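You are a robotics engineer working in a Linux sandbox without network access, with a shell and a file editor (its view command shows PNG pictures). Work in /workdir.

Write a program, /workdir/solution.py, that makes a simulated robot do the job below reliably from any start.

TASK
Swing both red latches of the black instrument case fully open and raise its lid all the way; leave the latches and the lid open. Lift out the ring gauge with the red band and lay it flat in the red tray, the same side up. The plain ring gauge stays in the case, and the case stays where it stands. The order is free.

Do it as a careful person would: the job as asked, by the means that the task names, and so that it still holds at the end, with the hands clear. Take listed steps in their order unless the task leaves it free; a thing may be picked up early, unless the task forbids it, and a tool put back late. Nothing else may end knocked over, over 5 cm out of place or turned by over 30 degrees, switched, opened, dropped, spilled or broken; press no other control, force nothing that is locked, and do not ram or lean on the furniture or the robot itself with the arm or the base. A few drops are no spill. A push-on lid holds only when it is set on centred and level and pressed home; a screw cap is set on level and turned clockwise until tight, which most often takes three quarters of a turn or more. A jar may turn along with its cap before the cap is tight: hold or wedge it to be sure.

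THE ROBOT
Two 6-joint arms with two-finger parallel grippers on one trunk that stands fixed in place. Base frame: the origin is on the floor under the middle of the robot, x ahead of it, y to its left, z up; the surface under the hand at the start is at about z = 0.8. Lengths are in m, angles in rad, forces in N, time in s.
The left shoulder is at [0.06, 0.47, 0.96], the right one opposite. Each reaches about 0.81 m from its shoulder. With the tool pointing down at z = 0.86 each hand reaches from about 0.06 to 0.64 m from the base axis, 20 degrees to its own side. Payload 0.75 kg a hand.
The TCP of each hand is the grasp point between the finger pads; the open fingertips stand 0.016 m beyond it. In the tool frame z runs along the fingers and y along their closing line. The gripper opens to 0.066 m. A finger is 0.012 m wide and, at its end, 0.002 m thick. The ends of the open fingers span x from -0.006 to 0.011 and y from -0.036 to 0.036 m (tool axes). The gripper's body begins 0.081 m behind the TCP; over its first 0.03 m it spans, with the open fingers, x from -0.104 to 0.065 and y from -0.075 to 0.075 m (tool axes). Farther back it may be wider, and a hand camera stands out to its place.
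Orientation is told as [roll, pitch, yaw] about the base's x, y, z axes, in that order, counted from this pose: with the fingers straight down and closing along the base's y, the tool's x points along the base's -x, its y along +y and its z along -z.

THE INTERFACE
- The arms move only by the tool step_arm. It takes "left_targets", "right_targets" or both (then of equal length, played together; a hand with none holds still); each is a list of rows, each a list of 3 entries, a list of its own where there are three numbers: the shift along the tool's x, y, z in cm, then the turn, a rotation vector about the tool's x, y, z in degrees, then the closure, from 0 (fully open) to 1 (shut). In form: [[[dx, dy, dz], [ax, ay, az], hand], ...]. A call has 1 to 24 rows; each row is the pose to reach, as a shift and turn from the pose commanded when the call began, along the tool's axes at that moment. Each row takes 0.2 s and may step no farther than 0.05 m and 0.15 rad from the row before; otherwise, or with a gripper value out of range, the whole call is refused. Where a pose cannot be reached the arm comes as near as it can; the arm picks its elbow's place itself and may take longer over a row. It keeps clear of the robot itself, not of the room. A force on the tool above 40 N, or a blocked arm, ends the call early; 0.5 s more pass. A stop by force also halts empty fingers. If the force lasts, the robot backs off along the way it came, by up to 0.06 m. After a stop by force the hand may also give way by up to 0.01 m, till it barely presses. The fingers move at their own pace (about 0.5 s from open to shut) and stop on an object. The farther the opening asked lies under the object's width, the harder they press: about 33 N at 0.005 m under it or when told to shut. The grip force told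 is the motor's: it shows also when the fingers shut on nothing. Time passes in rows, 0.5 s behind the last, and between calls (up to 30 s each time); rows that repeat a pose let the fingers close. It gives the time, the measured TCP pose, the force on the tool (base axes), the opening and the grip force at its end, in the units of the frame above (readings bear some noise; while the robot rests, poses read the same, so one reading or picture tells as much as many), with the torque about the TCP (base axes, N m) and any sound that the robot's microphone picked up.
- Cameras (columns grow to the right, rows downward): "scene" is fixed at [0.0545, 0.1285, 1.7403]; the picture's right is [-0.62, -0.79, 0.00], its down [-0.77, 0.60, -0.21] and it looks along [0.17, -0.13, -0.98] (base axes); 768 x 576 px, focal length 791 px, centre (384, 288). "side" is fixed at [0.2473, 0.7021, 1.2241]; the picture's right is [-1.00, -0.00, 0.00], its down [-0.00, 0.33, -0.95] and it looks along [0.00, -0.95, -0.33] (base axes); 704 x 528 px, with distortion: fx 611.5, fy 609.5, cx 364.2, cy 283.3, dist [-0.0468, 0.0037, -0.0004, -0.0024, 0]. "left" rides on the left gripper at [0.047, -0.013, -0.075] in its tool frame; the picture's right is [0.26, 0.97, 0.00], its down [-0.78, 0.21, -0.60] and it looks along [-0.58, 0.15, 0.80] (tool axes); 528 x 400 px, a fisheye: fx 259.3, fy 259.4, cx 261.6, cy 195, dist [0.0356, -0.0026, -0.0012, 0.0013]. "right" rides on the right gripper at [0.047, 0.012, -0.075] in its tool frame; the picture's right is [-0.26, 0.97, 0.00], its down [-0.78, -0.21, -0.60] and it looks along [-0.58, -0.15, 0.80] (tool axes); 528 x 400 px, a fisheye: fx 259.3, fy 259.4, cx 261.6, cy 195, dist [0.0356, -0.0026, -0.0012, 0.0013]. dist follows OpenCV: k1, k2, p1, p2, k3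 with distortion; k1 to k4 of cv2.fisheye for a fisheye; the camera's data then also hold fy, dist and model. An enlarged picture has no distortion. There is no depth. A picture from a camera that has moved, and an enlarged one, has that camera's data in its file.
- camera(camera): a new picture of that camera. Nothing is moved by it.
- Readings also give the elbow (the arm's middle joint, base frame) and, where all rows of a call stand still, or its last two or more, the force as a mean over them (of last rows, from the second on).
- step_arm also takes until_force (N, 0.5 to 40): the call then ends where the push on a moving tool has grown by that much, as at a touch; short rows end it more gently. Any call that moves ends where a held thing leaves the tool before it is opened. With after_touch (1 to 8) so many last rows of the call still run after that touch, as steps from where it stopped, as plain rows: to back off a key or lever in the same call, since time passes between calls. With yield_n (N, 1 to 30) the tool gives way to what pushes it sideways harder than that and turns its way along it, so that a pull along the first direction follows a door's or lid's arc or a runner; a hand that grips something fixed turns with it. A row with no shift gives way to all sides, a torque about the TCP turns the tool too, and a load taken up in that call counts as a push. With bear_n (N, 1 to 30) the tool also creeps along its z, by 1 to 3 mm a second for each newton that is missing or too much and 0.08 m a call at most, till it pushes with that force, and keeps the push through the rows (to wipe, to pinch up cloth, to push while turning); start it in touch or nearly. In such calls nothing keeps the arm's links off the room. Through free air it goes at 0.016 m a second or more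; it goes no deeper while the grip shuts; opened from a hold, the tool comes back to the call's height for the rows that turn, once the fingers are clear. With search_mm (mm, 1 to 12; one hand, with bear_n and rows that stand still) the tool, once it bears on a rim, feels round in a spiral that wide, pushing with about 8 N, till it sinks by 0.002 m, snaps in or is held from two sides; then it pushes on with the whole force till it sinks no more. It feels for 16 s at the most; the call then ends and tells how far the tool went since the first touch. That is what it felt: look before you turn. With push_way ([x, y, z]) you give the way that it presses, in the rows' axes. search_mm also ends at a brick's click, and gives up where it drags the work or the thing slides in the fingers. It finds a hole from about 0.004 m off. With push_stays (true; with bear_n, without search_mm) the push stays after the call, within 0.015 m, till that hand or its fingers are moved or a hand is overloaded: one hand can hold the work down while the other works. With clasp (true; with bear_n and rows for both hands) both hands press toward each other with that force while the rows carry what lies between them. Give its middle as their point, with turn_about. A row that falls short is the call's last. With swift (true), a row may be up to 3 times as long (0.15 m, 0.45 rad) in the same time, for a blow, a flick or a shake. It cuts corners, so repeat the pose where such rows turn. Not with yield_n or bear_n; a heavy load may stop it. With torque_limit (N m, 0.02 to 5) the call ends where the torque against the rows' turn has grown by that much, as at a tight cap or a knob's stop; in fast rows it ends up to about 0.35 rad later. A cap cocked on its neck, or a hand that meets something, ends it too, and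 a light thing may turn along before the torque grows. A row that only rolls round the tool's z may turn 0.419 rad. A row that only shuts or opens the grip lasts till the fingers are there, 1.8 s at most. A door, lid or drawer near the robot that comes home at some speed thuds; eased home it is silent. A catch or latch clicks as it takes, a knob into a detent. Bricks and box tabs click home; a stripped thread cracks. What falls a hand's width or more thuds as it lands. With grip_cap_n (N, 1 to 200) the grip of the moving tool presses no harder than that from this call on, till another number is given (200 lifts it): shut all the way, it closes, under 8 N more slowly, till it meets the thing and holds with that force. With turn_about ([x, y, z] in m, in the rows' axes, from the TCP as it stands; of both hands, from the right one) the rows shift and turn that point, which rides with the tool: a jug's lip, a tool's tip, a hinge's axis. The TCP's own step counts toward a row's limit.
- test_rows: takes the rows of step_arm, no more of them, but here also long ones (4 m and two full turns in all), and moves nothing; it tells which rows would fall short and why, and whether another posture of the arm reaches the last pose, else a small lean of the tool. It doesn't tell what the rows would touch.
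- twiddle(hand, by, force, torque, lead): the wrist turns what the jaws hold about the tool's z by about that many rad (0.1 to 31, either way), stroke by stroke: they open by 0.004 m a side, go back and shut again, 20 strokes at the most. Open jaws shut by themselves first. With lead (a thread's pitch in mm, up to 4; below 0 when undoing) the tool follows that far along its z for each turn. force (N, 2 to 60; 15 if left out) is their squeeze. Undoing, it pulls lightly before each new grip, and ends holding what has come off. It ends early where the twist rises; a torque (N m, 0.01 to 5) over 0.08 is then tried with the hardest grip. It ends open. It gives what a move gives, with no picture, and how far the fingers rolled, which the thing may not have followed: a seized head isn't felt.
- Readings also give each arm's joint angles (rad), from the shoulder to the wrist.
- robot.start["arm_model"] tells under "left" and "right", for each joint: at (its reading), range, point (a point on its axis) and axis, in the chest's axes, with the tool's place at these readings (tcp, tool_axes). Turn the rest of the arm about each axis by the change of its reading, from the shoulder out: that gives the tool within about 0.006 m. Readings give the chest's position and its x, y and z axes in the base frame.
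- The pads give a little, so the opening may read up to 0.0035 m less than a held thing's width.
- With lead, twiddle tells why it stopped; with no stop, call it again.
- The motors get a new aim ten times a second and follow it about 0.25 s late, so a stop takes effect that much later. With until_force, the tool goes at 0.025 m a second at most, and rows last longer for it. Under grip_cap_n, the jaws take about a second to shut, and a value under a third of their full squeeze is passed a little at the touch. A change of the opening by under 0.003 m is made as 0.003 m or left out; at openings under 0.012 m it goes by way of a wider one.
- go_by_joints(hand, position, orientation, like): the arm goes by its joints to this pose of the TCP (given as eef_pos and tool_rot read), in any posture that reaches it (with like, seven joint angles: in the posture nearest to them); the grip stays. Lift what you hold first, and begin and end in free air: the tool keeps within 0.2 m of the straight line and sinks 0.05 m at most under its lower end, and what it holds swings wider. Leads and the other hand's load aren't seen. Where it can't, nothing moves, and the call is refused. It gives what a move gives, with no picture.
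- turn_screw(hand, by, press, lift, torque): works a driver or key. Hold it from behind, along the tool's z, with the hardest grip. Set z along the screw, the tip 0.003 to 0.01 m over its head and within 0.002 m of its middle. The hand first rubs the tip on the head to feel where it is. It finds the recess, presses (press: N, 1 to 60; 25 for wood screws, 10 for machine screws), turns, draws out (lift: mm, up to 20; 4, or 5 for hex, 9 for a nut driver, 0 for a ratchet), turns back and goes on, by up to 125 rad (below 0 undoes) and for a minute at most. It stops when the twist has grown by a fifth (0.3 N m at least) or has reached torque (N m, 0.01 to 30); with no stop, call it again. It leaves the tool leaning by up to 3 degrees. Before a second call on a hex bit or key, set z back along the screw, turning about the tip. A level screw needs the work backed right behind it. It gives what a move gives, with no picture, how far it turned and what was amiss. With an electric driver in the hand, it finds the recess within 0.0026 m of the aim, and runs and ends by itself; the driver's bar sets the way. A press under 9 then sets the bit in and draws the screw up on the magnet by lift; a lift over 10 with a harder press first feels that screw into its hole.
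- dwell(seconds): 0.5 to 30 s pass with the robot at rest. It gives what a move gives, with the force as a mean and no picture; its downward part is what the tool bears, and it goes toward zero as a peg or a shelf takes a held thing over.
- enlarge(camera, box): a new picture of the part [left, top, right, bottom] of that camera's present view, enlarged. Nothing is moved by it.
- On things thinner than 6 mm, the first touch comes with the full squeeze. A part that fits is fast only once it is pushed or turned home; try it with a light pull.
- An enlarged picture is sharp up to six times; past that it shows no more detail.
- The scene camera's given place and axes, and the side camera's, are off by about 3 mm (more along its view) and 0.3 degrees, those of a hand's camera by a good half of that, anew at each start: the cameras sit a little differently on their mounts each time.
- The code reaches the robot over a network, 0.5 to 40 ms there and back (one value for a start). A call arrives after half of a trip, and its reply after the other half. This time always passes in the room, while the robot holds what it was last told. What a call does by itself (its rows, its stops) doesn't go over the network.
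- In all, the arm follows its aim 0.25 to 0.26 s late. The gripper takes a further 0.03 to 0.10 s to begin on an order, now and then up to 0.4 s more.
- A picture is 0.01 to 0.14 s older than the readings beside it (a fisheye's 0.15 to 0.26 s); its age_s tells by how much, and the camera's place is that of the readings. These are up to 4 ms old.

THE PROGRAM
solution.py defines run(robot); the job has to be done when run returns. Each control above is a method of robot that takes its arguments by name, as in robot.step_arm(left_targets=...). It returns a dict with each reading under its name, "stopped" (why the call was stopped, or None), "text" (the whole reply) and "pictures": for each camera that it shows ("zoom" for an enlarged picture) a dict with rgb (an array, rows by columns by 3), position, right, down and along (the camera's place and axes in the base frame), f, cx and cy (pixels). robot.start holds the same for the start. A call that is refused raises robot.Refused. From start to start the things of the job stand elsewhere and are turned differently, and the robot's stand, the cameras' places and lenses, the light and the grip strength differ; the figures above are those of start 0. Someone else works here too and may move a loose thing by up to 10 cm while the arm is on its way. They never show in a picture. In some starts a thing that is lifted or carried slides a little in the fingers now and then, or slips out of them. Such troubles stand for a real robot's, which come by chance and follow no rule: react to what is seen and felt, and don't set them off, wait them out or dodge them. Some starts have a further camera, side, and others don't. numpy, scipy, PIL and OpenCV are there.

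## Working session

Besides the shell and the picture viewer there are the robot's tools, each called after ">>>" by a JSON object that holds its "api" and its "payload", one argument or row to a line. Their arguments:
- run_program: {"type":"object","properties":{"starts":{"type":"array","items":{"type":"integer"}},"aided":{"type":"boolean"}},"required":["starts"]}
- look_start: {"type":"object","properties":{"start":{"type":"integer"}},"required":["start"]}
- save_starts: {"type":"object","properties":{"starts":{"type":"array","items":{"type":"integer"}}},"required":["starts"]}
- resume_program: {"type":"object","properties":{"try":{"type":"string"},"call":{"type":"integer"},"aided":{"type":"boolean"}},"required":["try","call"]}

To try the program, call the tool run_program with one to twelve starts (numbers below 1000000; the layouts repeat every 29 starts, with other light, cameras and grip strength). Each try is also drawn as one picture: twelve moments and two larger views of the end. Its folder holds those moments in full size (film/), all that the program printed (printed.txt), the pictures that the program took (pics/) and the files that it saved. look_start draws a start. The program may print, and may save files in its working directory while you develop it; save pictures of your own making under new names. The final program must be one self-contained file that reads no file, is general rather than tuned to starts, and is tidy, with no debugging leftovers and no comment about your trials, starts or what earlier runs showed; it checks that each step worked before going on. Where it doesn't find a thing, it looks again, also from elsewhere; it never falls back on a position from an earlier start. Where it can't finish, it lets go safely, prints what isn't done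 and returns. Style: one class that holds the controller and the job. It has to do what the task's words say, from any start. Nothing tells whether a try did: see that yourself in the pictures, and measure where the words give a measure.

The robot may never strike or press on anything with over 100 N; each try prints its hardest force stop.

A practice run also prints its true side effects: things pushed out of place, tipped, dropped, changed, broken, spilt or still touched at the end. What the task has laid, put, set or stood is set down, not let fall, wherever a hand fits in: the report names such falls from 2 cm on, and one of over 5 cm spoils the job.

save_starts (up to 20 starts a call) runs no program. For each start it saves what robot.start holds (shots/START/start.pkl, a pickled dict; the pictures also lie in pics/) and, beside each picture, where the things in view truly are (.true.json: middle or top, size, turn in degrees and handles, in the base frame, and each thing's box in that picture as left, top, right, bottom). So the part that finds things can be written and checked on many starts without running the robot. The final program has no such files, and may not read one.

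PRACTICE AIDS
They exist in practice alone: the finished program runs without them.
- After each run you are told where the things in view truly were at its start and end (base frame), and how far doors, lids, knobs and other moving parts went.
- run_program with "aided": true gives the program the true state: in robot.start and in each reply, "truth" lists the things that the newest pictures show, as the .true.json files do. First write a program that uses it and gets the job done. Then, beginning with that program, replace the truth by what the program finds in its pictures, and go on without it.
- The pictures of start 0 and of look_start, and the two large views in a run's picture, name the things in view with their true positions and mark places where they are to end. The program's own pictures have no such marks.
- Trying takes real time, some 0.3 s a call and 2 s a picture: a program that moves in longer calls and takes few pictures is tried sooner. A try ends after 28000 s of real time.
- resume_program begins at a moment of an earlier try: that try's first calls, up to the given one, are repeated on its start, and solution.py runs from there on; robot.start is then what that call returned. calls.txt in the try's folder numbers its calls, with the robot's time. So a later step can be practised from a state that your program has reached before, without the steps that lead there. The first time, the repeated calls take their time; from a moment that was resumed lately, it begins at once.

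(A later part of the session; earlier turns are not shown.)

```bash
cd /workdir; cat > /tmp/summ.py <<'E'
import json,pickle,glob,os
import numpy as np
for s in sorted(int(x) for x in os.listdir('shots')):
    d=pickle.load(open(f'shots/{s}/start.pkl','rb'))
    th={}
    for f in glob.glob(f'shots/{s}/pics/*.true.json'):
        for t in json.load(open(f))['things']:
            th.setdefault(t['name'],t)
    print('==',s,list(d['pictures']),d['left_eef_pos'],d['right_eef_pos'],d['chest position'], d['arm_model']['left']['point'][1], d['pictures']['scene']['position'], d['pictures']['scene']['f'])
    for n,t in th.items():
        if any(k in n for k in ['case','scrap','ring']):
            print('   ',n,{k:v for k,v in t.items() if k not in('name','box','moves','tilt')})
    print('    others:',[ (n,t['centre']) for n,t in th.items() if not any(k in n for k in ['case','scrap','ring','impact'])])
E
python3 /tmp/summ.py | cut -c1-330 | head -120
```

```text
== 0 ['scene', 'right', 'left', 'side'] [0.2849, 0.2111, 1.1234] [0.285, -0.0558, 1.1214] [0.0001, 0.0002, 0.9599] [0.06, 0.47, 0.0] [0.0545 0.1285 1.7403] 791.3
    left case latch {'centre': [0.291, 0.204, 0.836], 'handles': [[0.289, 0.204, 0.85]], 'axis': [0.0, -1.0, 0.0], 'pivot': [0.296, 0.204, 0.819], 'now': 0.0, 'shut_open': [0.0, 80.0]}
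    right case latch {'centre': [0.291, 0.02, 0.836], 'handles': [[0.289, 0.02, 0.85]], 'axis': [0.0, -1.0, 0.0], 'pivot': [0.296, 0.02, 0.819], 'now': 0.0, 'shut_open': [0.0, 80.0]}
    instrument case lid {'centre': [0.39, 0.112, 0.85], 'handles': [[0.3, 0.112, 0.85]], 'axis': [0.0, 1.0, 0.0], 'pivot': [0.48, 0.112, 0.836], 'now': -0.0, 'shut_open': [0.0, 100.0]}
    scrap tray {'centre': [0.379, -0.199, 0.812], 'size': [0.14, 0.11, 0.025], 'yaw': -120.0, 'foot_top_z': [0.8, 0.825]}
    thread ring gauge {'centre': [0.39, 0.162, 0.814], 'size': [0.06, 0.06, 0.018], 'yaw': -88.0, 'foot_top_z': [0.805, 0.823]}
    instrument case {'centre': [0.383, 0.112, 0.818], 'size': [0.24, 0.193, 0.036], 'yaw': -90.0, 'foot_top_z': [0.8, 0.836]}
    others: [('projector lamp switch', [0.485, -0.2, 0.86]), ('notching machine clamp lever', [0.64, 0.285, 1.023]), ('projector focus dial', [0.485, -0.28, 0.86]), ('notching ram', [0.693, 0.23, 1.163]), ('steel specimen tray', [0.39, 0.45, 0.808])]
== 1 ['scene', 'right', 'left', 'side'] [0.2885, 0.2058, 1.1229] [0.2857, -0.0531, 1.1215] [0.0001, -0.0001, 0.96] [0.06, 0.47, 0.0] [0.5323 0.0292 1.758 ] 692.5
    left case latch {'centre': [0.391, 0.209, 0.836], 'handles': [[0.389, 0.209, 0.85]], 'axis': [0.0, -1.0, 0.0], 'pivot': [0.396, 0.209, 0.819], 'now': 0.0, 'shut_open': [0.0, 80.0]}
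    right case latch {'centre': [0.391, 0.025, 0.836], 'handles': [[0.389, 0.025, 0.85]], 'axis': [0.0, -1.0, 0.0], 'pivot': [0.396, 0.025, 0.819], 'now': 0.0, 'shut_open': [0.0, 80.0]}
    instrument case lid {'centre': [0.49, 0.117, 0.85], 'handles': [[0.4, 0.117, 0.85]], 'axis': [0.0, 1.0, 0.0], 'pivot': [0.58, 0.117, 0.836], 'now': -0.0, 'shut_open': [0.0, 100.0]}
    scrap tray {'centre': [0.412, -0.207, 0.812], 'size': [0.14, 0.11, 0.025], 'yaw': 92.0, 'foot_top_z': [0.8, 0.825]}
    thread ring gauge {'centre': [0.49, 0.167, 0.814], 'size': [0.06, 0.06, 0.018], 'yaw': -88.0, 'foot_top_z': [0.805, 0.823]}
    instrument case {'centre': [0.483, 0.117, 0.818], 'size': [0.24, 0.193, 0.036], 'yaw': -90.0, 'foot_top_z': [0.8, 0.836]}
    others: [('projector lamp switch', [0.585, -0.2, 0.86])]
== 2 ['scene', 'right', 'left', 'side'] [0.3025, 0.1848, 1.1221] [0.3007, -0.4703, 1.1582] [-0.0001, 0.0, 0.96] [0.06, 0.47, 0.0] [ 0.5057 -0.0868  1.8282] 687.8
    left case latch {'centre': [0.341, 0.207, 0.836], 'handles': [[0.339, 0.207, 0.85]], 'axis': [0.0, -1.0, 0.0], 'pivot': [0.346, 0.207, 0.819], 'now': 0.0, 'shut_open': [0.0, 80.0]}
    right case latch {'centre': [0.341, 0.023, 0.836], 'handles': [[0.339, 0.023, 0.85]], 'axis': [0.0, -1.0, 0.0], 'pivot': [0.346, 0.023, 0.819], 'now': 0.0, 'shut_open': [0.0, 80.0]}
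    instrument case lid {'centre': [0.44, 0.115, 0.85], 'handles': [[0.35, 0.115, 0.85]], 'axis': [0.0, 1.0, 0.0], 'pivot': [0.53, 0.115, 0.836], 'now': -0.0, 'shut_open': [0.0, 100.0]}
    scrap tray {'centre': [0.447, -0.165, 0.812], 'size': [0.14, 0.11, 0.025], 'yaw': -34.0, 'foot_top_z': [0.8, 0.825]}
    instrument case {'centre': [0.433, 0.115, 0.818], 'size': [0.24, 0.193, 0.036], 'yaw': -90.0, 'foot_top_z': [0.8, 0.836]}
    others: [('test order', [0.46, -0.45, 0.8]), ('notching machine clamp lever', [0.69, 0.335, 1.023]), ('projector stage wheel', [0.64, -0.469, 0.871]), ('projector focus dial', [0.535, -0.23, 0.86])]
== 3 ['scene', 'right', 'left', 'side'] [0.2768, 0.0874, 1.1223] [0.2584, -0.1312, 1.1497] [0.0001, 0.0002, 0.96] [0.06, 0.47, 0.0] [ 0.4696 -0.3711  1.7373] 681.9
    left case latch {'centre': [0.341, 0.057, 0.836], 'handles': [[0.339, 0.057, 0.85]], 'axis': [0.0, -1.0, 0.0], 'pivot': [0.346, 0.057, 0.819], 'now': 0.0, 'shut_open': [0.0, 80.0]}
    right case latch {'centre': [0.341, -0.127, 0.836], 'handles': [[0.339, -0.127, 0.85]], 'axis': [0.0, -1.0, 0.0], 'pivot': [0.346, -0.127, 0.819], 'now': 0.0, 'shut_open': [0.0, 80.0]}
    instrument case lid {'centre': [0.44, -0.035, 0.85], 'handles': [[0.35, -0.035, 0.85]], 'axis': [0.0, 1.0, 0.0], 'pivot': [0.53, -0.035, 0.836], 'now': -0.0, 'shut_open': [0.0, 100.0]}
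    red-banded ring gauge {'centre': [0.44, -0.085, 0.814], 'size': [0.06, 0.06, 0.018], 'yaw': -88.0, 'foot_top_z': [0.805, 0.823]}
    scrap tray {'centre': [0.458, -0.276, 0.812], 'size': [0.14, 0.11, 0.025], 'yaw': 87.0, 'foot_top_z': [0.8, 0.825]}
    instrument case {'centre': [0.433, -0.035, 0.818], 'size': [0.24, 0.193, 0.036], 'yaw': -90.0, 'foot_top_z': [0.8, 0.836]}
    others: [('projector lamp switch', [0.535, -0.2, 0.86]), ('projector focus dial', [0.535, -0.28, 0.86])]
== 4 ['scene', 'right', 'left', 'side'] [0.3151, 0.2752, 1.1232] [0.3006, -0.4701, 1.1584] [-0.0, -0.0001, 0.9599] [0.06, 0.47, 0.0] [ 0.4265 -0.0484  1.8638] 791.3
    left case latch {'centre': [0.341, 0.261, 0.836], 'handles': [[0.339, 0.261, 0.85]], 'axis': [0.0, -1.0, 0.0], 'pivot': [0.346, 0.261, 0.819], 'now': 0.0, 'shut_open': [0.0, 80.0]}
    right case latch {'centre': [0.341, 0.077, 0.836], 'handles': [[0.339, 0.077, 0.85]], 'axis': [0.0, -1.0, 0.0], 'pivot': [0.346, 0.077, 0.819], 'now': 0.0, 'shut_open': [0.0, 80.0]}
    instrument case lid {'centre': [0.44, 0.169, 0.85], 'handles': [[0.35, 0.169, 0.85]], 'axis': [0.0, 1.0, 0.0], 'pivot': [0.53, 0.169, 0.836], 'now': -0.0, 'shut_open': [0.0, 100.0]}
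    scrap tray {'centre': [0.423, -0.182, 0.812], 'size': [0.14, 0.11, 0.025], 'yaw': 168.0, 'foot_top_z': [0.8, 0.825]}
    instrument case {'centre': [0.433, 0.169, 0.818], 'size': [0.24, 0.193, 0.036], 'yaw': -90.0, 'foot_top_z': [0.8, 0.836]}
    others: [('steel specimen tray', [0.44, 0.45, 0.808]), ('notching machine clamp lever', [0.69, 0.285, 1.023]), ('test order', [0.46, -0.5, 0.8]), ('notching clamp jaw', [0.699, 0.23, 0.978]), ('projector focus dial', [0.535, -0.28, 0.86]), ('notching ram', [0.743, 0.23, 1.163])]
== 5 ['scene', 'right', 'left', 'side'] [0.2798, 0.0787, 1.1216] [0.295, -0.1958, 1.1232] [-0.0001, 0.0, 0.9599] [0.06, 0.47, 0.0] [ 0.5575 -0.0309  1.7625] 791.3
    left case latch {'centre': [0.304, 0.062, 0.836], 'handles': [[0.302, 0.062, 0.85]], 'axis': [0.0, -1.0, 0.0], 'pivot': [0.309, 0.062, 0.819], 'now': 0.0, 'shut_open': [0.0, 80.0]}
    right case latch {'centre': [0.304, -0.122, 0.836], 'handles': [[0.302, -0.122, 0.85]], 'axis': [0.0, -1.0, 0.0], 'pivot': [0.309, -0.122, 0.819], 'now': 0.0, 'shut_open': [0.0, 80.0]}
    instrument case lid {'centre': [0.403, -0.03, 0.85], 'handles': [[0.313, -0.03, 0.85]], 'axis': [0.0, 1.0, 0.0], 'pivot': [0.493, -0.03, 0.836], 'now': -0.0, 'shut_open': [0.0, 100.0]}
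    scrap tray {'centre': [0.439, -0.357, 0.812], 'size': [0.14, 0.11, 0.025], 'yaw': -179.0, 'foot_top_z': [0.8, 0.825]}
    instrument case {'centre': [0.396, -0.03, 0.818], 'size': [0.24, 0.193, 0.036], 'yaw': -90.0, 'foot_top_z': [0.8, 0.836]}
    others: [('projector lamp switch', [0.535, -0.25, 0.86]), ('projector focus dial', [0.535, -0.33, 0.86])]
== 6 ['scene', 'right', 'left', 'side'] [0.2771, 0.0869, 1.1217] [0.3083, -0.1749, 1.1227] [0.0001, -0.0001, 0.96] [0.06, 0.47, 0.0] [ 0.5421 -0.2966  2.1336] 791.3
    left case latch {'centre': [0.296, 0.112, 0.836], 'handles': [[0.294, 0.112, 0.85]], 'axis': [0.0, -1.0, 0.0], 'pivot': [0.301, 0.112, 0.819], 'now': 0.0, 'shut_open': [0.0, 80.0]}
    right case latch {'centre': [0.296, -0.072, 0.836], 'handles': [[0.294, -0.072, 0.85]], 'axis': [0.0, -1.0, 0.0], 'pivot': [0.301, -0.072, 0.819], 'now': 0.0, 'shut_open': [0.0, 80.0]}
    instrument case lid {'centre': [0.395, 0.02, 0.85], 'handles': [[0.305, 0.02, 0.85]], 'axis': [0.0, 1.0, 0.0], 'pivot': [0.485, 0.02, 0.836], 'now': -0.0, 'shut_open': [0.0, 100.0]}
    scrap tray {'centre': [0.421, -0.313, 0.812], 'size': [0.14, 0.11, 0.025], 'yaw': 56.0, 'foot_top_z': [0.8, 0.825]}
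    thread ring gauge {'centre': [0.395, 0.07, 0.814], 'size': [0.06, 0.06, 0.018], 'yaw': -88.0, 'foot_top_z': [0.805, 0.823]}
    instrument case {'centre': [0.388, 0.02, 0.818], 'size': [0.24, 0.193, 0.036], 'yaw': -90.0, 'foot_top_z': [0.8, 0.836]}
    others: [('projector lamp switch', [0.535, -0.2, 0.86]), ('projector focus dial', [0.535, -0.28, 0.86])]
== 7 ['scene', 'right', 'left', 'side'] [0.2734, 0.0989, 1.1219] [0.2636, -0.1209, 1.1218] [0.0001, -0.0001, 0.9601] [0.06, 0.47, 0.0] [ 0.5093 -0.5143  2.0588] 791.3
    left case latch {'centre': [0.341, 0.079, 0.836], 'handles': [[0.339, 0.079, 0.85]], 'axis': [0.0, -1.0, 0.0], 'pivot': [0.346, 0.079, 0.819], 'now': 0.0, 'shut_open': [0.0, 80.0]}
    right case latch {'centre': [0.341, -0.105, 0.836], 'handles': [[0.339, -0.105, 0.85]], 'axis': [0.0, -1.0, 0.0], 'pivot': [0.346, -0.105, 0.819], 'now': 0.0, 'shut_open': [0.0, 80.0]}
    instrument case lid {'centre': [0.44, -0.013, 0.85], 'handles': [[0.35, -0.013, 0.85]], 'axis': [0.0, 1.0, 0.0], 'pivot': [0.53, -0.013, 0.836], 'now': -0.0, 'shut_open': [0.0, 100.0]}
    red-banded ring gauge {'centre': [0.44, -0.063, 0.814], 'size': [0.06, 0.06, 0.018], 'yaw': -88.0, 'foot_top_z': [0.805, 0.823]}
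    scrap tray {'centre': [0.389, -0.281, 0.812], 'size': [0.14, 0.11, 0.025], 'yaw': -11.0, 'foot_top_z': [0.8, 0.825]}
    instrument case {'centre': [0.433, -0.013, 0.818], 'size': [0.24, 0.193, 0.036], 'yaw': -90.0, 'foot_top_z': [0.8, 0.836]}
    others: [('projector lamp switch', [0.535, -0.2, 0.86]), ('projector focus dial', [0.535, -0.28, 0.86])]
== 8 ['scene', 'right', 'left', 'side'] [0.3314, 0.368, 1.1237] [0.3005, -0.4695, 1.1586] [0.0, -0.0, 0.9599] [0.06, 0.47, 0.0] [ 0.791  -0.0039  2.1862] 791.3
    left case latch {'centre': [0.391, 0.307, 0.836], 'handles': [[0.389, 0.307, 0.85]], 'axis': [0.0, -1.0, 0.0], 'pivot': [0.396, 0.307, 0.819], 'now': 0.0, 'shut_open': [0.0, 80.0]}
    right case latch {'centre': [0.391, 0.123, 0.836], 'handles': [[0.389, 0.123, 0.85]], 'axis': [0.0, -1.0, 0.0], 'pivot': [0.396, 0.123, 0.819], 'now': 0.0, 'shut_open': [0.0, 80.0]}
    instrument case lid {'centre': [0.49, 0.215, 0.85], 'handles': [[0.4, 0.215, 0.85]], 'axis': [0.0, 1.0, 0.0], 'pivot': [0.58, 0.215, 0.836], 'now': -0.0, 'shut_open': [0.0, 100.0]}
    red-banded ring gauge {'centre': [0.49, 0.165, 0.814], 'size': [0.06, 0.06, 0.018], 'yaw': -88.0, 'foot_top_z': [0.805, 0.823]}
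    scrap tray {'centre': [0.456, -0.002, 0.812], 'size': [0.14, 0.11, 0.025], 'yaw': -71.0, 'foot_top_z': [0.8, 0.825]}
    instrument case {'centre': [0.483, 0.215, 0.818], 'size': [0.24, 0.193, 0.036], 'yaw': -90.0, 'foot_top_z': [0.8, 0.836]}
    others: [('steel specimen tray', [0.49, 0.45, 0.808]), ('test order', [0.51, -0.5, 0.8]), ('cooling bath power switch', [0.605, 0.56, 0.865]), ('notching machine clamp lever', [0.74, 0.285, 1.023])]
== 9 ['scene', 'right', 'left', 'side'] [0.2691, 0.1101, 1.122] [0.2694, -0.1077, 1.1222] [-0.0, -0.0001, 0.9602] [0.06, 0.47, 0.0] [ 0.5335 -0.003   1.7652] 763.7
    left case latch {'centre': [0.341, 0.104, 0.836], 'handles': [[0.339, 0.104, 0.85]], 'axis': [0.0, -1.0, 0.0], 'pivot': [0.346, 0.104, 0.819], 'now': 0.0, 'shut_open': [0.0, 80.0]}
    right case latch {'centre': [0.341, -0.08, 0.836], 'handles': [[0.339, -0.08, 0.85]], 'axis': [0.0, -1.0, 0.0], 'pivot': [0.346, -0.08, 0.819], 'now': 0.0, 'shut_open': [0.0, 80.0]}
    instrument case lid {'centre': [0.44, 0.012, 0.85], 'handles': [[0.35, 0.012, 0.85]], 'axis': [0.0, 1.0, 0.0], 'pivot': [0.53, 0.012, 0.836], 'now': -0.0, 'shut_open': [0.0, 100.0]}
    red-banded ring gauge {'centre': [0.44, -0.038, 0.814], 'size': [0.06, 0.06, 0.018], 'yaw': -88.0, 'foot_top_z': [0.805, 0.823]}
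    scrap tray {'centre': [0.504, -0.205, 0.812], 'size': [0.14, 0.11, 0.025], 'yaw': -19.0, 'foot_top_z': [0.8, 0.825]}
    instrument case {'centre': [0.433, 0.012, 0.818], 'size': [0.24, 0.193, 0.036], 'yaw': -90.0, 'foot_top_z': [0.8, 0.836]}
    others: [('steel specimen tray', [0.44, 0.25, 0.808]), ('notching machine clamp lever', [0.69, 0.085, 1.023])]
== 10 ['scene', 'right', 'left', 'side'] [0.2633, 0.122, 1.1225] [0.2731, -0.0979, 1.1228] [-0.0001, 0.0001, 0.9601] [0.06, 0.47, 0.0] [ 0.3596 -0.0106  1.8024] 607.6
    left case latch {'centre': [0.362, 0.162, 0.836], 'handles': [[0.36, 0.162, 0.85]], 'axis': [0.0, -1.0, 0.0], 'pivot': [0.367, 0.162, 0.819], 'now': 0.0, 'shut_open': [0.0, 80.0]}
    right case latch {'centre': [0.362, -0.022, 0.836], 'handles': [[0.36, -0.022, 0.85]], 'axis': [0.0, -1.0, 0.0], 'pivot': [0.367, -0.022, 0.819], 'now': 0.0, 'shut_open': [0.0, 80.0]}
    instrument case lid {'centre': [0.461, 0.07, 0.85], 'handles': [[0.371, 0.07, 0.85]], 'axis': [0.0, 1.0, 0.0], 'pivot': [0.551, 0.07, 0.836], 'now': -0.0, 'shut_open': [0.0, 100.0]}
    scrap tray {'centre': [0.357, -0.268, 0.812], 'size': [0.14, 0.11, 0.025], 'yaw': -16.0, 'foot_top_z': [0.8, 0.825]}
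    instrument case {'centre': [0.454, 0.07, 0.818], 'size': [0.24, 0.193, 0.036], 'yaw': -90.0, 'foot_top_z': [0.8, 0.836]}
    others: [('projector lamp switch', [0.485, -0.15, 0.86]), ('projector focus dial', [0.485, -0.23, 0.86]), ('notching machine clamp lever', [0.64, 0.335, 1.023]), ('notching machine wheel', [0.66, 0.154, 0.923])]
== 11 ['scene', 'right', 'left', 'side'] [0.2705, 0.1056, 1.121] [0.2762, -0.0898, 1.122] [-0.0, 0.0001, 0.96] [0.06, 0.47, 0.0] [ 0.4949 -0.037   1.7825] 689.1
    left case latch {'centre': [0.449, 0.112, 0.836], 'handles': [[0.447, 0.112, 0.85]], 'axis': [0.0, -1.0, 0.0], 'pivot': [0.454, 0.112, 0.819], 'now': 0.0, 'shut_open': [0.0, 80.0]}
    right case latch {'centre': [0.449, -0.072, 0.836], 'handles': [[0.447, -0.072, 0.85]], 'axis': [0.0, -1.0, 0.0], 'pivot': [0.454, -0.072, 0.819], 'now': 0.0, 'shut_open': [0.0, 80.0]}
    instrument case lid {'centre': [0.548, 0.02, 0.85], 'handles': [[0.458, 0.02, 0.85]], 'axis': [0.0, 1.0, 0.0], 'pivot': [0.638, 0.02, 0.836], 'now': -0.0, 'shut_open': [0.0, 100.0]}
    scrap tray {'centre': [0.446, -0.217, 0.812], 'size': [0.14, 0.11, 0.025], 'yaw': 72.0, 'foot_top_z': [0.8, 0.825]}
    thread ring gauge {'centre': [0.548, 0.07, 0.814], 'size': [0.06, 0.06, 0.018], 'yaw': -88.0, 'foot_top_z': [0.805, 0.823]}
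    instrument case {'centre': [0.541, 0.02, 0.818], 'size': [0.24, 0.193, 0.036], 'yaw': -90.0, 'foot_top_z': [0.8, 0.836]}
    others: [('projector lamp switch', [0.585, -0.2, 0.86]), ('projector focus dial', [0.585, -0.28, 0.86])]
== 12 ['scene', 'right', 'left', 'side'] [0.2632, 0.1233, 1.1228] [0.271, -0.1032, 1.1219] [-0.0, -0.0, 0.9601] [0.06, 0.47, 0.0] [ 0.487  -0.1314  1.7727] 785.0
    left case latch {'centre': [0.391, 0.121, 0.836], 'handles': [[0.389, 0.121, 0.85]], 'axis': [0.0, -1.0, 0.0], 'pivot': [0.396, 0.121, 0.819], 'now': 0.0, 'shut_open': [0.0, 80.0]}
    right case latch {'centre': [0.391, -0.063, 0.836], 'handles': [[0.389, -0.063, 0.85]], 'axis': [0.0, -1.0, 0.0], 'pivot': [0.396, -0.063, 0.819], 'now': 0.0, 'shut_open': [0.0, 80.0]}
    instrument case lid {'centre': [0.49, 0.029, 0.85], 'handles': [[0.4, 0.029, 0.85]], 'axis': [0.0, 1.0, 0.0], 'pivot': [0.58, 0.029, 0.836], 'now': -0.0, 'shut_open': [0.0, 100.0]}
    scrap tray {'centre': [0.441, -0.203, 0.812], 'size': [0.14, 0.11, 0.025], 'yaw': 46.0, 'foot_top_z': [0.8, 0.825]}
    instrument case {'centre': [0.483, 0.029, 0.818], 'size': [0.24, 0.193, 0.036], 'yaw': -90.0, 'foot_top_z': [0.8, 0.836]}
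    others: [('projector lamp switch', [0.585, -0.15, 0.86]), ('projector focus dial', [0.585, -0.23, 0.86])]
== 13 ['scene', 'right', 'left', 'side'] [0.2817, 0.215, 1.1231] [0.3004, -0.4706, 1.158] [0.0, 0.0, 0.9599] [0.06, 0.47, 0.0] [ 0.3634 -0.3051  1.8308] 789.6
    left case latch {'centre': [0.341, 0.209, 0.836], 'handles': [[0.339, 0.209, 0.85]], 'axis': [0.0, -1.0, 0.0], 'pivot': [0.346, 0.209, 0.819], 'now': 0.0, 'shut_open': [0.0, 80.0]}
    right case latch {'centre': [0.341, 0.025, 0.836], 'handles': [[0.339, 0.025, 0.85]], 'axis': [0.0, -1.0, 0.0], 'pivot': [0.346, 0.025, 0.819], 'now': 0.0, 'shut_open': [0.0, 80.0]}
    instrument case lid {'centre': [0.44, 0.117, 0.85], 'handles': [[0.35, 0.117, 0.85]], 'axis': [0.0, 1.0, 0.0], 'pivot': [0.53, 0.117, 0.836], 'now': -0.0, 'shut_open': [0.0, 100.0]}
    scrap tray {'centre': [0.382, -0.185, 0.812], 'size': [0.14, 0.11, 0.025], 'yaw': 114.0, 'foot_top_z': [0.8, 0.825]}
    instrument case {'centre': [0.433, 0.117, 0.818], 'size': [0.24, 0.193, 0.036], 'yaw': -90.0, 'foot_top_z': [0.8, 0.836]}
    others: [('steel specimen tray', [0.44, 0.4, 0.808]), ('test order', [0.46, -0.55, 0.8]), ('projector focus dial', [0.535, -0.33, 0.86]), ('notching machine clamp lever', [0.69, 0.235, 1.023]), ('notching clamp jaw', [0.699, 0.18, 0.978])]
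== 14 ['scene', 'right', 'left', 'side'] [0.3049, 0.2874, 1.1721] [0.3005, -0.4703, 1.1585] [-0.0, -0.0001, 0.9599] [0.06, 0.47, 0.0] [ 0.5701 -0.0142  1.8682] 557.2
    left case latch {'centre': [0.391, 0.302, 0.836], 'handles': [[0.389, 0.302, 0.85]], 'axis': [0.0, -1.0, 0.0], 'pivot': [0.396, 0.302, 0.819], 'now': 0.0, 'shut_open': [0.0, 80.0]}
    right case latch {'centre': [0.391, 0.118, 0.836], 'handles': [[0.389, 0.118, 0.85]], 'axis': [0.0, -1.0, 0.0], 'pivot': [0.396, 0.118, 0.819], 'now': 0.0, 'shut_open': [0.0, 80.0]}
    instrument case lid {'centre': [0.49, 0.21, 0.85], 'handles': [[0.4, 0.21, 0.85]], 'axis': [0.0, 1.0, 0.0], 'pivot': [0.58, 0.21, 0.836], 'now': -0.0, 'shut_open': [0.0, 100.0]}
    red-banded ring gauge {'centre': [0.49, 0.16, 0.814], 'size': [0.06, 0.06, 0.018], 'yaw': -88.0, 'foot_top_z': [0.805, 0.823]}
    scrap tray {'centre': [0.499, -0.161, 0.812], 'size': [0.14, 0.11, 0.025], 'yaw': -94.0, 'foot_top_z': [0.8, 0.825]}
    instrument case {'centre': [0.483, 0.21, 0.818], 'size': [0.24, 0.193, 0.036], 'yaw': -90.0, 'foot_top_z': [0.8, 0.836]}
    others: [('test order', [0.51, -0.45, 0.8])]
== 15 ['scene', 'right', 'left', 'side'] [0.3141, 0.1644, 1.1226] [0.3084, -0.1749, 1.1228] [-0.0001, 0.0002, 0.9601] [0.06, 0.47, 0.0] [-0.0021 -0.1819  1.7171] 787.1
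    left case latch {'centre': [0.296, 0.112, 0.836], 'handles': [[0.294, 0.112, 0.85]], 'axis': [0.0, -1.0, 0.0], 'pivot': [0.301, 0.112, 0.819], 'now': 0.0, 'shut_open': [0.0, 80.0]}
    right case latch {'centre': [0.296, -0.072, 0.836], 'handles': [[0.294, -0.072, 0.85]], 'axis': [0.0, -1.0, 0.0], 'pivot': [0.301, -0.072, 0.819], 'now': 0.0, 'shut_open': [0.0, 80.0]}
    instrument case lid {'centre': [0.395, 0.02, 0.85], 'handles': [[0.305, 0.02, 0.85]], 'axis': [0.0, 1.0, 0.0], 'pivot': [0.485, 0.02, 0.836], 'now': -0.0, 'shut_open': [0.0, 100.0]}
    scrap tray {'centre': [0.388, -0.207, 0.812], 'size': [0.14, 0.11, 0.025], 'yaw': -136.0, 'foot_top_z': [0.8, 0.825]}
    instrument case {'centre': [0.388, 0.02, 0.818], 'size': [0.24, 0.193, 0.036], 'yaw': -90.0, 'foot_top_z': [0.8, 0.836]}Exception ignored on flushing sys.stdout:
BrokenPipeError: [Errno 32] Broken pipe
```

```bash
cd /workdir; cat > /tmp/summ2.py <<'E'
import json,pickle,glob,os
import numpy as np
for s in sorted(int(x) for x in os.listdir('shots')):
    d=pickle.load(open(f'shots/{s}/start.pkl','rb'))
    th={}
    for f in glob.glob(f'shots/{s}/pics/*.true.json'):
        for t in json.load(open(f))['things']:
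            th.setdefault(t['name'],t)
    c=th['instrument case lid']; tr=th['scrap tray']
    rg=[(n[:3],np.round(np.array(t['centre'][:2])-c['centre'][:2],3).tolist()) for n,t in th.items() if 'ring' in n]
    print(s,len(d['pictures']),'lid',c['centre'],th['instrument case']['yaw'],th['instrument case']['size'],'tray',tr['centre'][:2],tr['yaw'],rg,'L',np.round(d['left_eef_pos'],2),'R',np.round(d['right_eef_pos'],2), np.round(d['right_tool_rot'],1), np.round(d['left_tool_rot'],1))
E
python3 /tmp/summ2.py
python3 - <<'E'
import cv2,numpy as np
for k,rng in enumerate([range(0,12),range(12,24),range(24,29)]):
    ims=[]
    for s in rng:
        im=cv2.imread(f'shots/{s}/pics/000_scene.png')
        im=cv2.resize(im,(512,384),interpolation=cv2.INTER_AREA)
        cv2.putText(im,str(s),(5,25),0,0.8,(0,255,255),2)
        ims.append(im)
    while len(ims)%3: ims.append(np.zeros_like(ims[0]))
    cv2.imwrite(f'/tmp/sheet{k}.jpg',np.vstack([np.hstack(ims[i:i+3]) for i in range(0,len(ims),3)]))
E
```

```text
0 4 lid [0.39, 0.112, 0.85] -90.0 [0.24, 0.193, 0.036] tray [0.379, -0.199] -120.0 [('thr', [0.0, 0.05])] L [0.28 0.21 1.12] R [ 0.28 -0.06  1.12] [-0.  0.  0.] [0. 0. 0.]
1 4 lid [0.49, 0.117, 0.85] -90.0 [0.24, 0.193, 0.036] tray [0.412, -0.207] 92.0 [('thr', [0.0, 0.05])] L [0.29 0.21 1.12] R [ 0.29 -0.05  1.12] [-0.  0.  0.] [0. 0. 0.]
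2 4 lid [0.44, 0.115, 0.85] -90.0 [0.24, 0.193, 0.036] tray [0.447, -0.165] -34.0 [] L [0.3  0.18 1.12] R [ 0.3  -0.47  1.16] [-0.  0.  0.] [ 0.  0. -0.]
3 4 lid [0.44, -0.035, 0.85] -90.0 [0.24, 0.193, 0.036] tray [0.458, -0.276] 87.0 [('red', [0.0, -0.05])] L [0.28 0.09 1.12] R [ 0.26 -0.13  1.15] [-0.  0.  0.] [0. 0. 0.]
4 4 lid [0.44, 0.169, 0.85] -90.0 [0.24, 0.193, 0.036] tray [0.423, -0.182] 168.0 [] L [0.32 0.28 1.12] R [ 0.3  -0.47  1.16] [ 0.  0. -0.] [0. 0. 0.]
5 4 lid [0.403, -0.03, 0.85] -90.0 [0.24, 0.193, 0.036] tray [0.439, -0.357] -179.0 [] L [0.28 0.08 1.12] R [ 0.3  -0.2   1.12] [-0.  0.  0.] [0. 0. 0.]
6 4 lid [0.395, 0.02, 0.85] -90.0 [0.24, 0.193, 0.036] tray [0.421, -0.313] 56.0 [('thr', [0.0, 0.05])] L [0.28 0.09 1.12] R [ 0.31 -0.17  1.12] [-0.  0.  0.] [ 0.  0. -0.]
7 4 lid [0.44, -0.013, 0.85] -90.0 [0.24, 0.193, 0.036] tray [0.389, -0.281] -11.0 [('red', [0.0, -0.05])] L [0.27 0.1  1.12] R [ 0.26 -0.12  1.12] [-0.  0.  0.] [0. 0. 0.]
8 4 lid [0.49, 0.215, 0.85] -90.0 [0.24, 0.193, 0.036] tray [0.456, -0.002] -71.0 [('red', [0.0, -0.05])] L [0.33 0.37 1.12] R [ 0.3  -0.47  1.16] [ 0.  0. -0.] [ 0.  0. -0.]
9 4 lid [0.44, 0.012, 0.85] -90.0 [0.24, 0.193, 0.036] tray [0.504, -0.205] -19.0 [('red', [0.0, -0.05])] L [0.27 0.11 1.12] R [ 0.27 -0.11  1.12] [-0.  0.  0.] [0. 0. 0.]
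10 4 lid [0.461, 0.07, 0.85] -90.0 [0.24, 0.193, 0.036] tray [0.357, -0.268] -16.0 [] L [0.26 0.12 1.12] R [ 0.27 -0.1   1.12] [-0.  0.  0.] [0. 0. 0.]
11 4 lid [0.548, 0.02, 0.85] -90.0 [0.24, 0.193, 0.036] tray [0.446, -0.217] 72.0 [('thr', [0.0, 0.05])] L [0.27 0.11 1.12] R [ 0.28 -0.09  1.12] [-0.  0.  0.] [0. 0. 0.]
12 4 lid [0.49, 0.029, 0.85] -90.0 [0.24, 0.193, 0.036] tray [0.441, -0.203] 46.0 [] L [0.26 0.12 1.12] R [ 0.27 -0.1   1.12] [-0.  0.  0.] [0. 0. 0.]
13 4 lid [0.44, 0.117, 0.85] -90.0 [0.24, 0.193, 0.036] tray [0.382, -0.185] 114.0 [] L [0.28 0.22 1.12] R [ 0.3  -0.47  1.16] [-0.  0.  0.] [ 0.  0. -0.]
14 4 lid [0.49, 0.21, 0.85] -90.0 [0.24, 0.193, 0.036] tray [0.499, -0.161] -94.0 [('red', [0.0, -0.05])] L [0.3  0.29 1.17] R [ 0.3  -0.47  1.16] [0. 0. 0.] [0. 0. 0.]
15 4 lid [0.395, 0.02, 0.85] -90.0 [0.24, 0.193, 0.036] tray [0.388, -0.207] -136.0 [] L [0.31 0.16 1.12] R [ 0.31 -0.17  1.12] [-0.  0. -0.] [0. 0. 0.]
16 4 lid [0.44, -0.061, 0.85] -90.0 [0.24, 0.193, 0.036] tray [0.439, -0.252] -1.0 [('red', [0.0, -0.05])] L [0.29 0.05 1.12] R [ 0.29 -0.2   1.12] [-0.  0.  0.] [0. 0. 0.]
17 4 lid [0.44, 0.141, 0.85] -90.0 [0.24, 0.193, 0.036] tray [0.382, -0.079] 179.0 [] L [0.29 0.21 1.12] R [ 0.29 -0.04  1.12] [-0.  0.  0.] [ 0.  0. -0.]
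18 4 lid [0.44, 0.041, 0.85] -90.0 [0.24, 0.193, 0.036] tray [0.487, -0.182] -87.0 [('thr', [0.0, 0.05])] L [0.26 0.12 1.12] R [ 0.28 -0.08  1.12] [-0.  0.  0.] [0. 0. 0.]
19 4 lid [0.484, 0.02, 0.85] -90.0 [0.24, 0.193, 0.036] tray [0.46, -0.285] 132.0 [('red', [0.0, -0.05])] L [0.26 0.12 1.12] R [ 0.31 -0.17  1.12] [-0.  0.  0.] [0. 0. 0.]
20 4 lid [0.44, -0.05, 0.85] -90.0 [0.24, 0.193, 0.036] tray [0.365, -0.261] -92.0 [] L [0.29 0.04 1.12] R [ 0.31 -0.17  1.12] [-0.  0.  0.] [ 0.  0. -0.]
21 4 lid [0.44, 0.159, 0.85] -90.0 [0.24, 0.193, 0.036] tray [0.421, -0.151] 24.0 [('red', [0.0, -0.05])] L [0.28 0.22 1.12] R [ 0.3  -0.47  1.16] [ 0.  0. -0.] [0. 0. 0.]
22 4 lid [0.49, 0.039, 0.85] -90.0 [0.24, 0.193, 0.036] tray [0.456, -0.217] 7.0 [] L [0.27 0.12 1.12] R [ 0.27 -0.11  1.12] [-0.  0.  0.] [0. 0. 0.]
23 4 lid [0.39, 0.025, 0.85] -90.0 [0.24, 0.193, 0.036] tray [0.36, -0.277] -94.0 [('red', [0.0, -0.05])] L [0.27 0.11 1.12] R [ 0.26 -0.13  1.12] [-0.  0.  0.] [0. 0. 0.]
24 4 lid [0.44, 0.022, 0.85] -90.0 [0.24, 0.193, 0.036] tray [0.401, -0.205] -89.0 [('thr', [0.0, 0.05])] L [0.26 0.13 1.12] R [ 0.26 -0.12  1.12] [-0.  0.  0.] [ 0.  0. -0.]Traceback (most recent call last):
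  File "/tmp/summ2.py", line 11, in <module>
    print(s,len(d['pictures']),'lid',c['centre'],th['instrument case']['yaw'],th['instrument case']['size'],'tray',tr['centre'][:2],tr['yaw'],rg,'L',np.round(d['left_eef_pos'],2),'R',np.round(d['right_eef_pos'],2), np.round(d['right_tool_rot'],1), np.round(d['left_tool_rot'],1))
                                                 ~~^^^^^^^^^^^^^^^^^^^
KeyError: 'instrument case'
```

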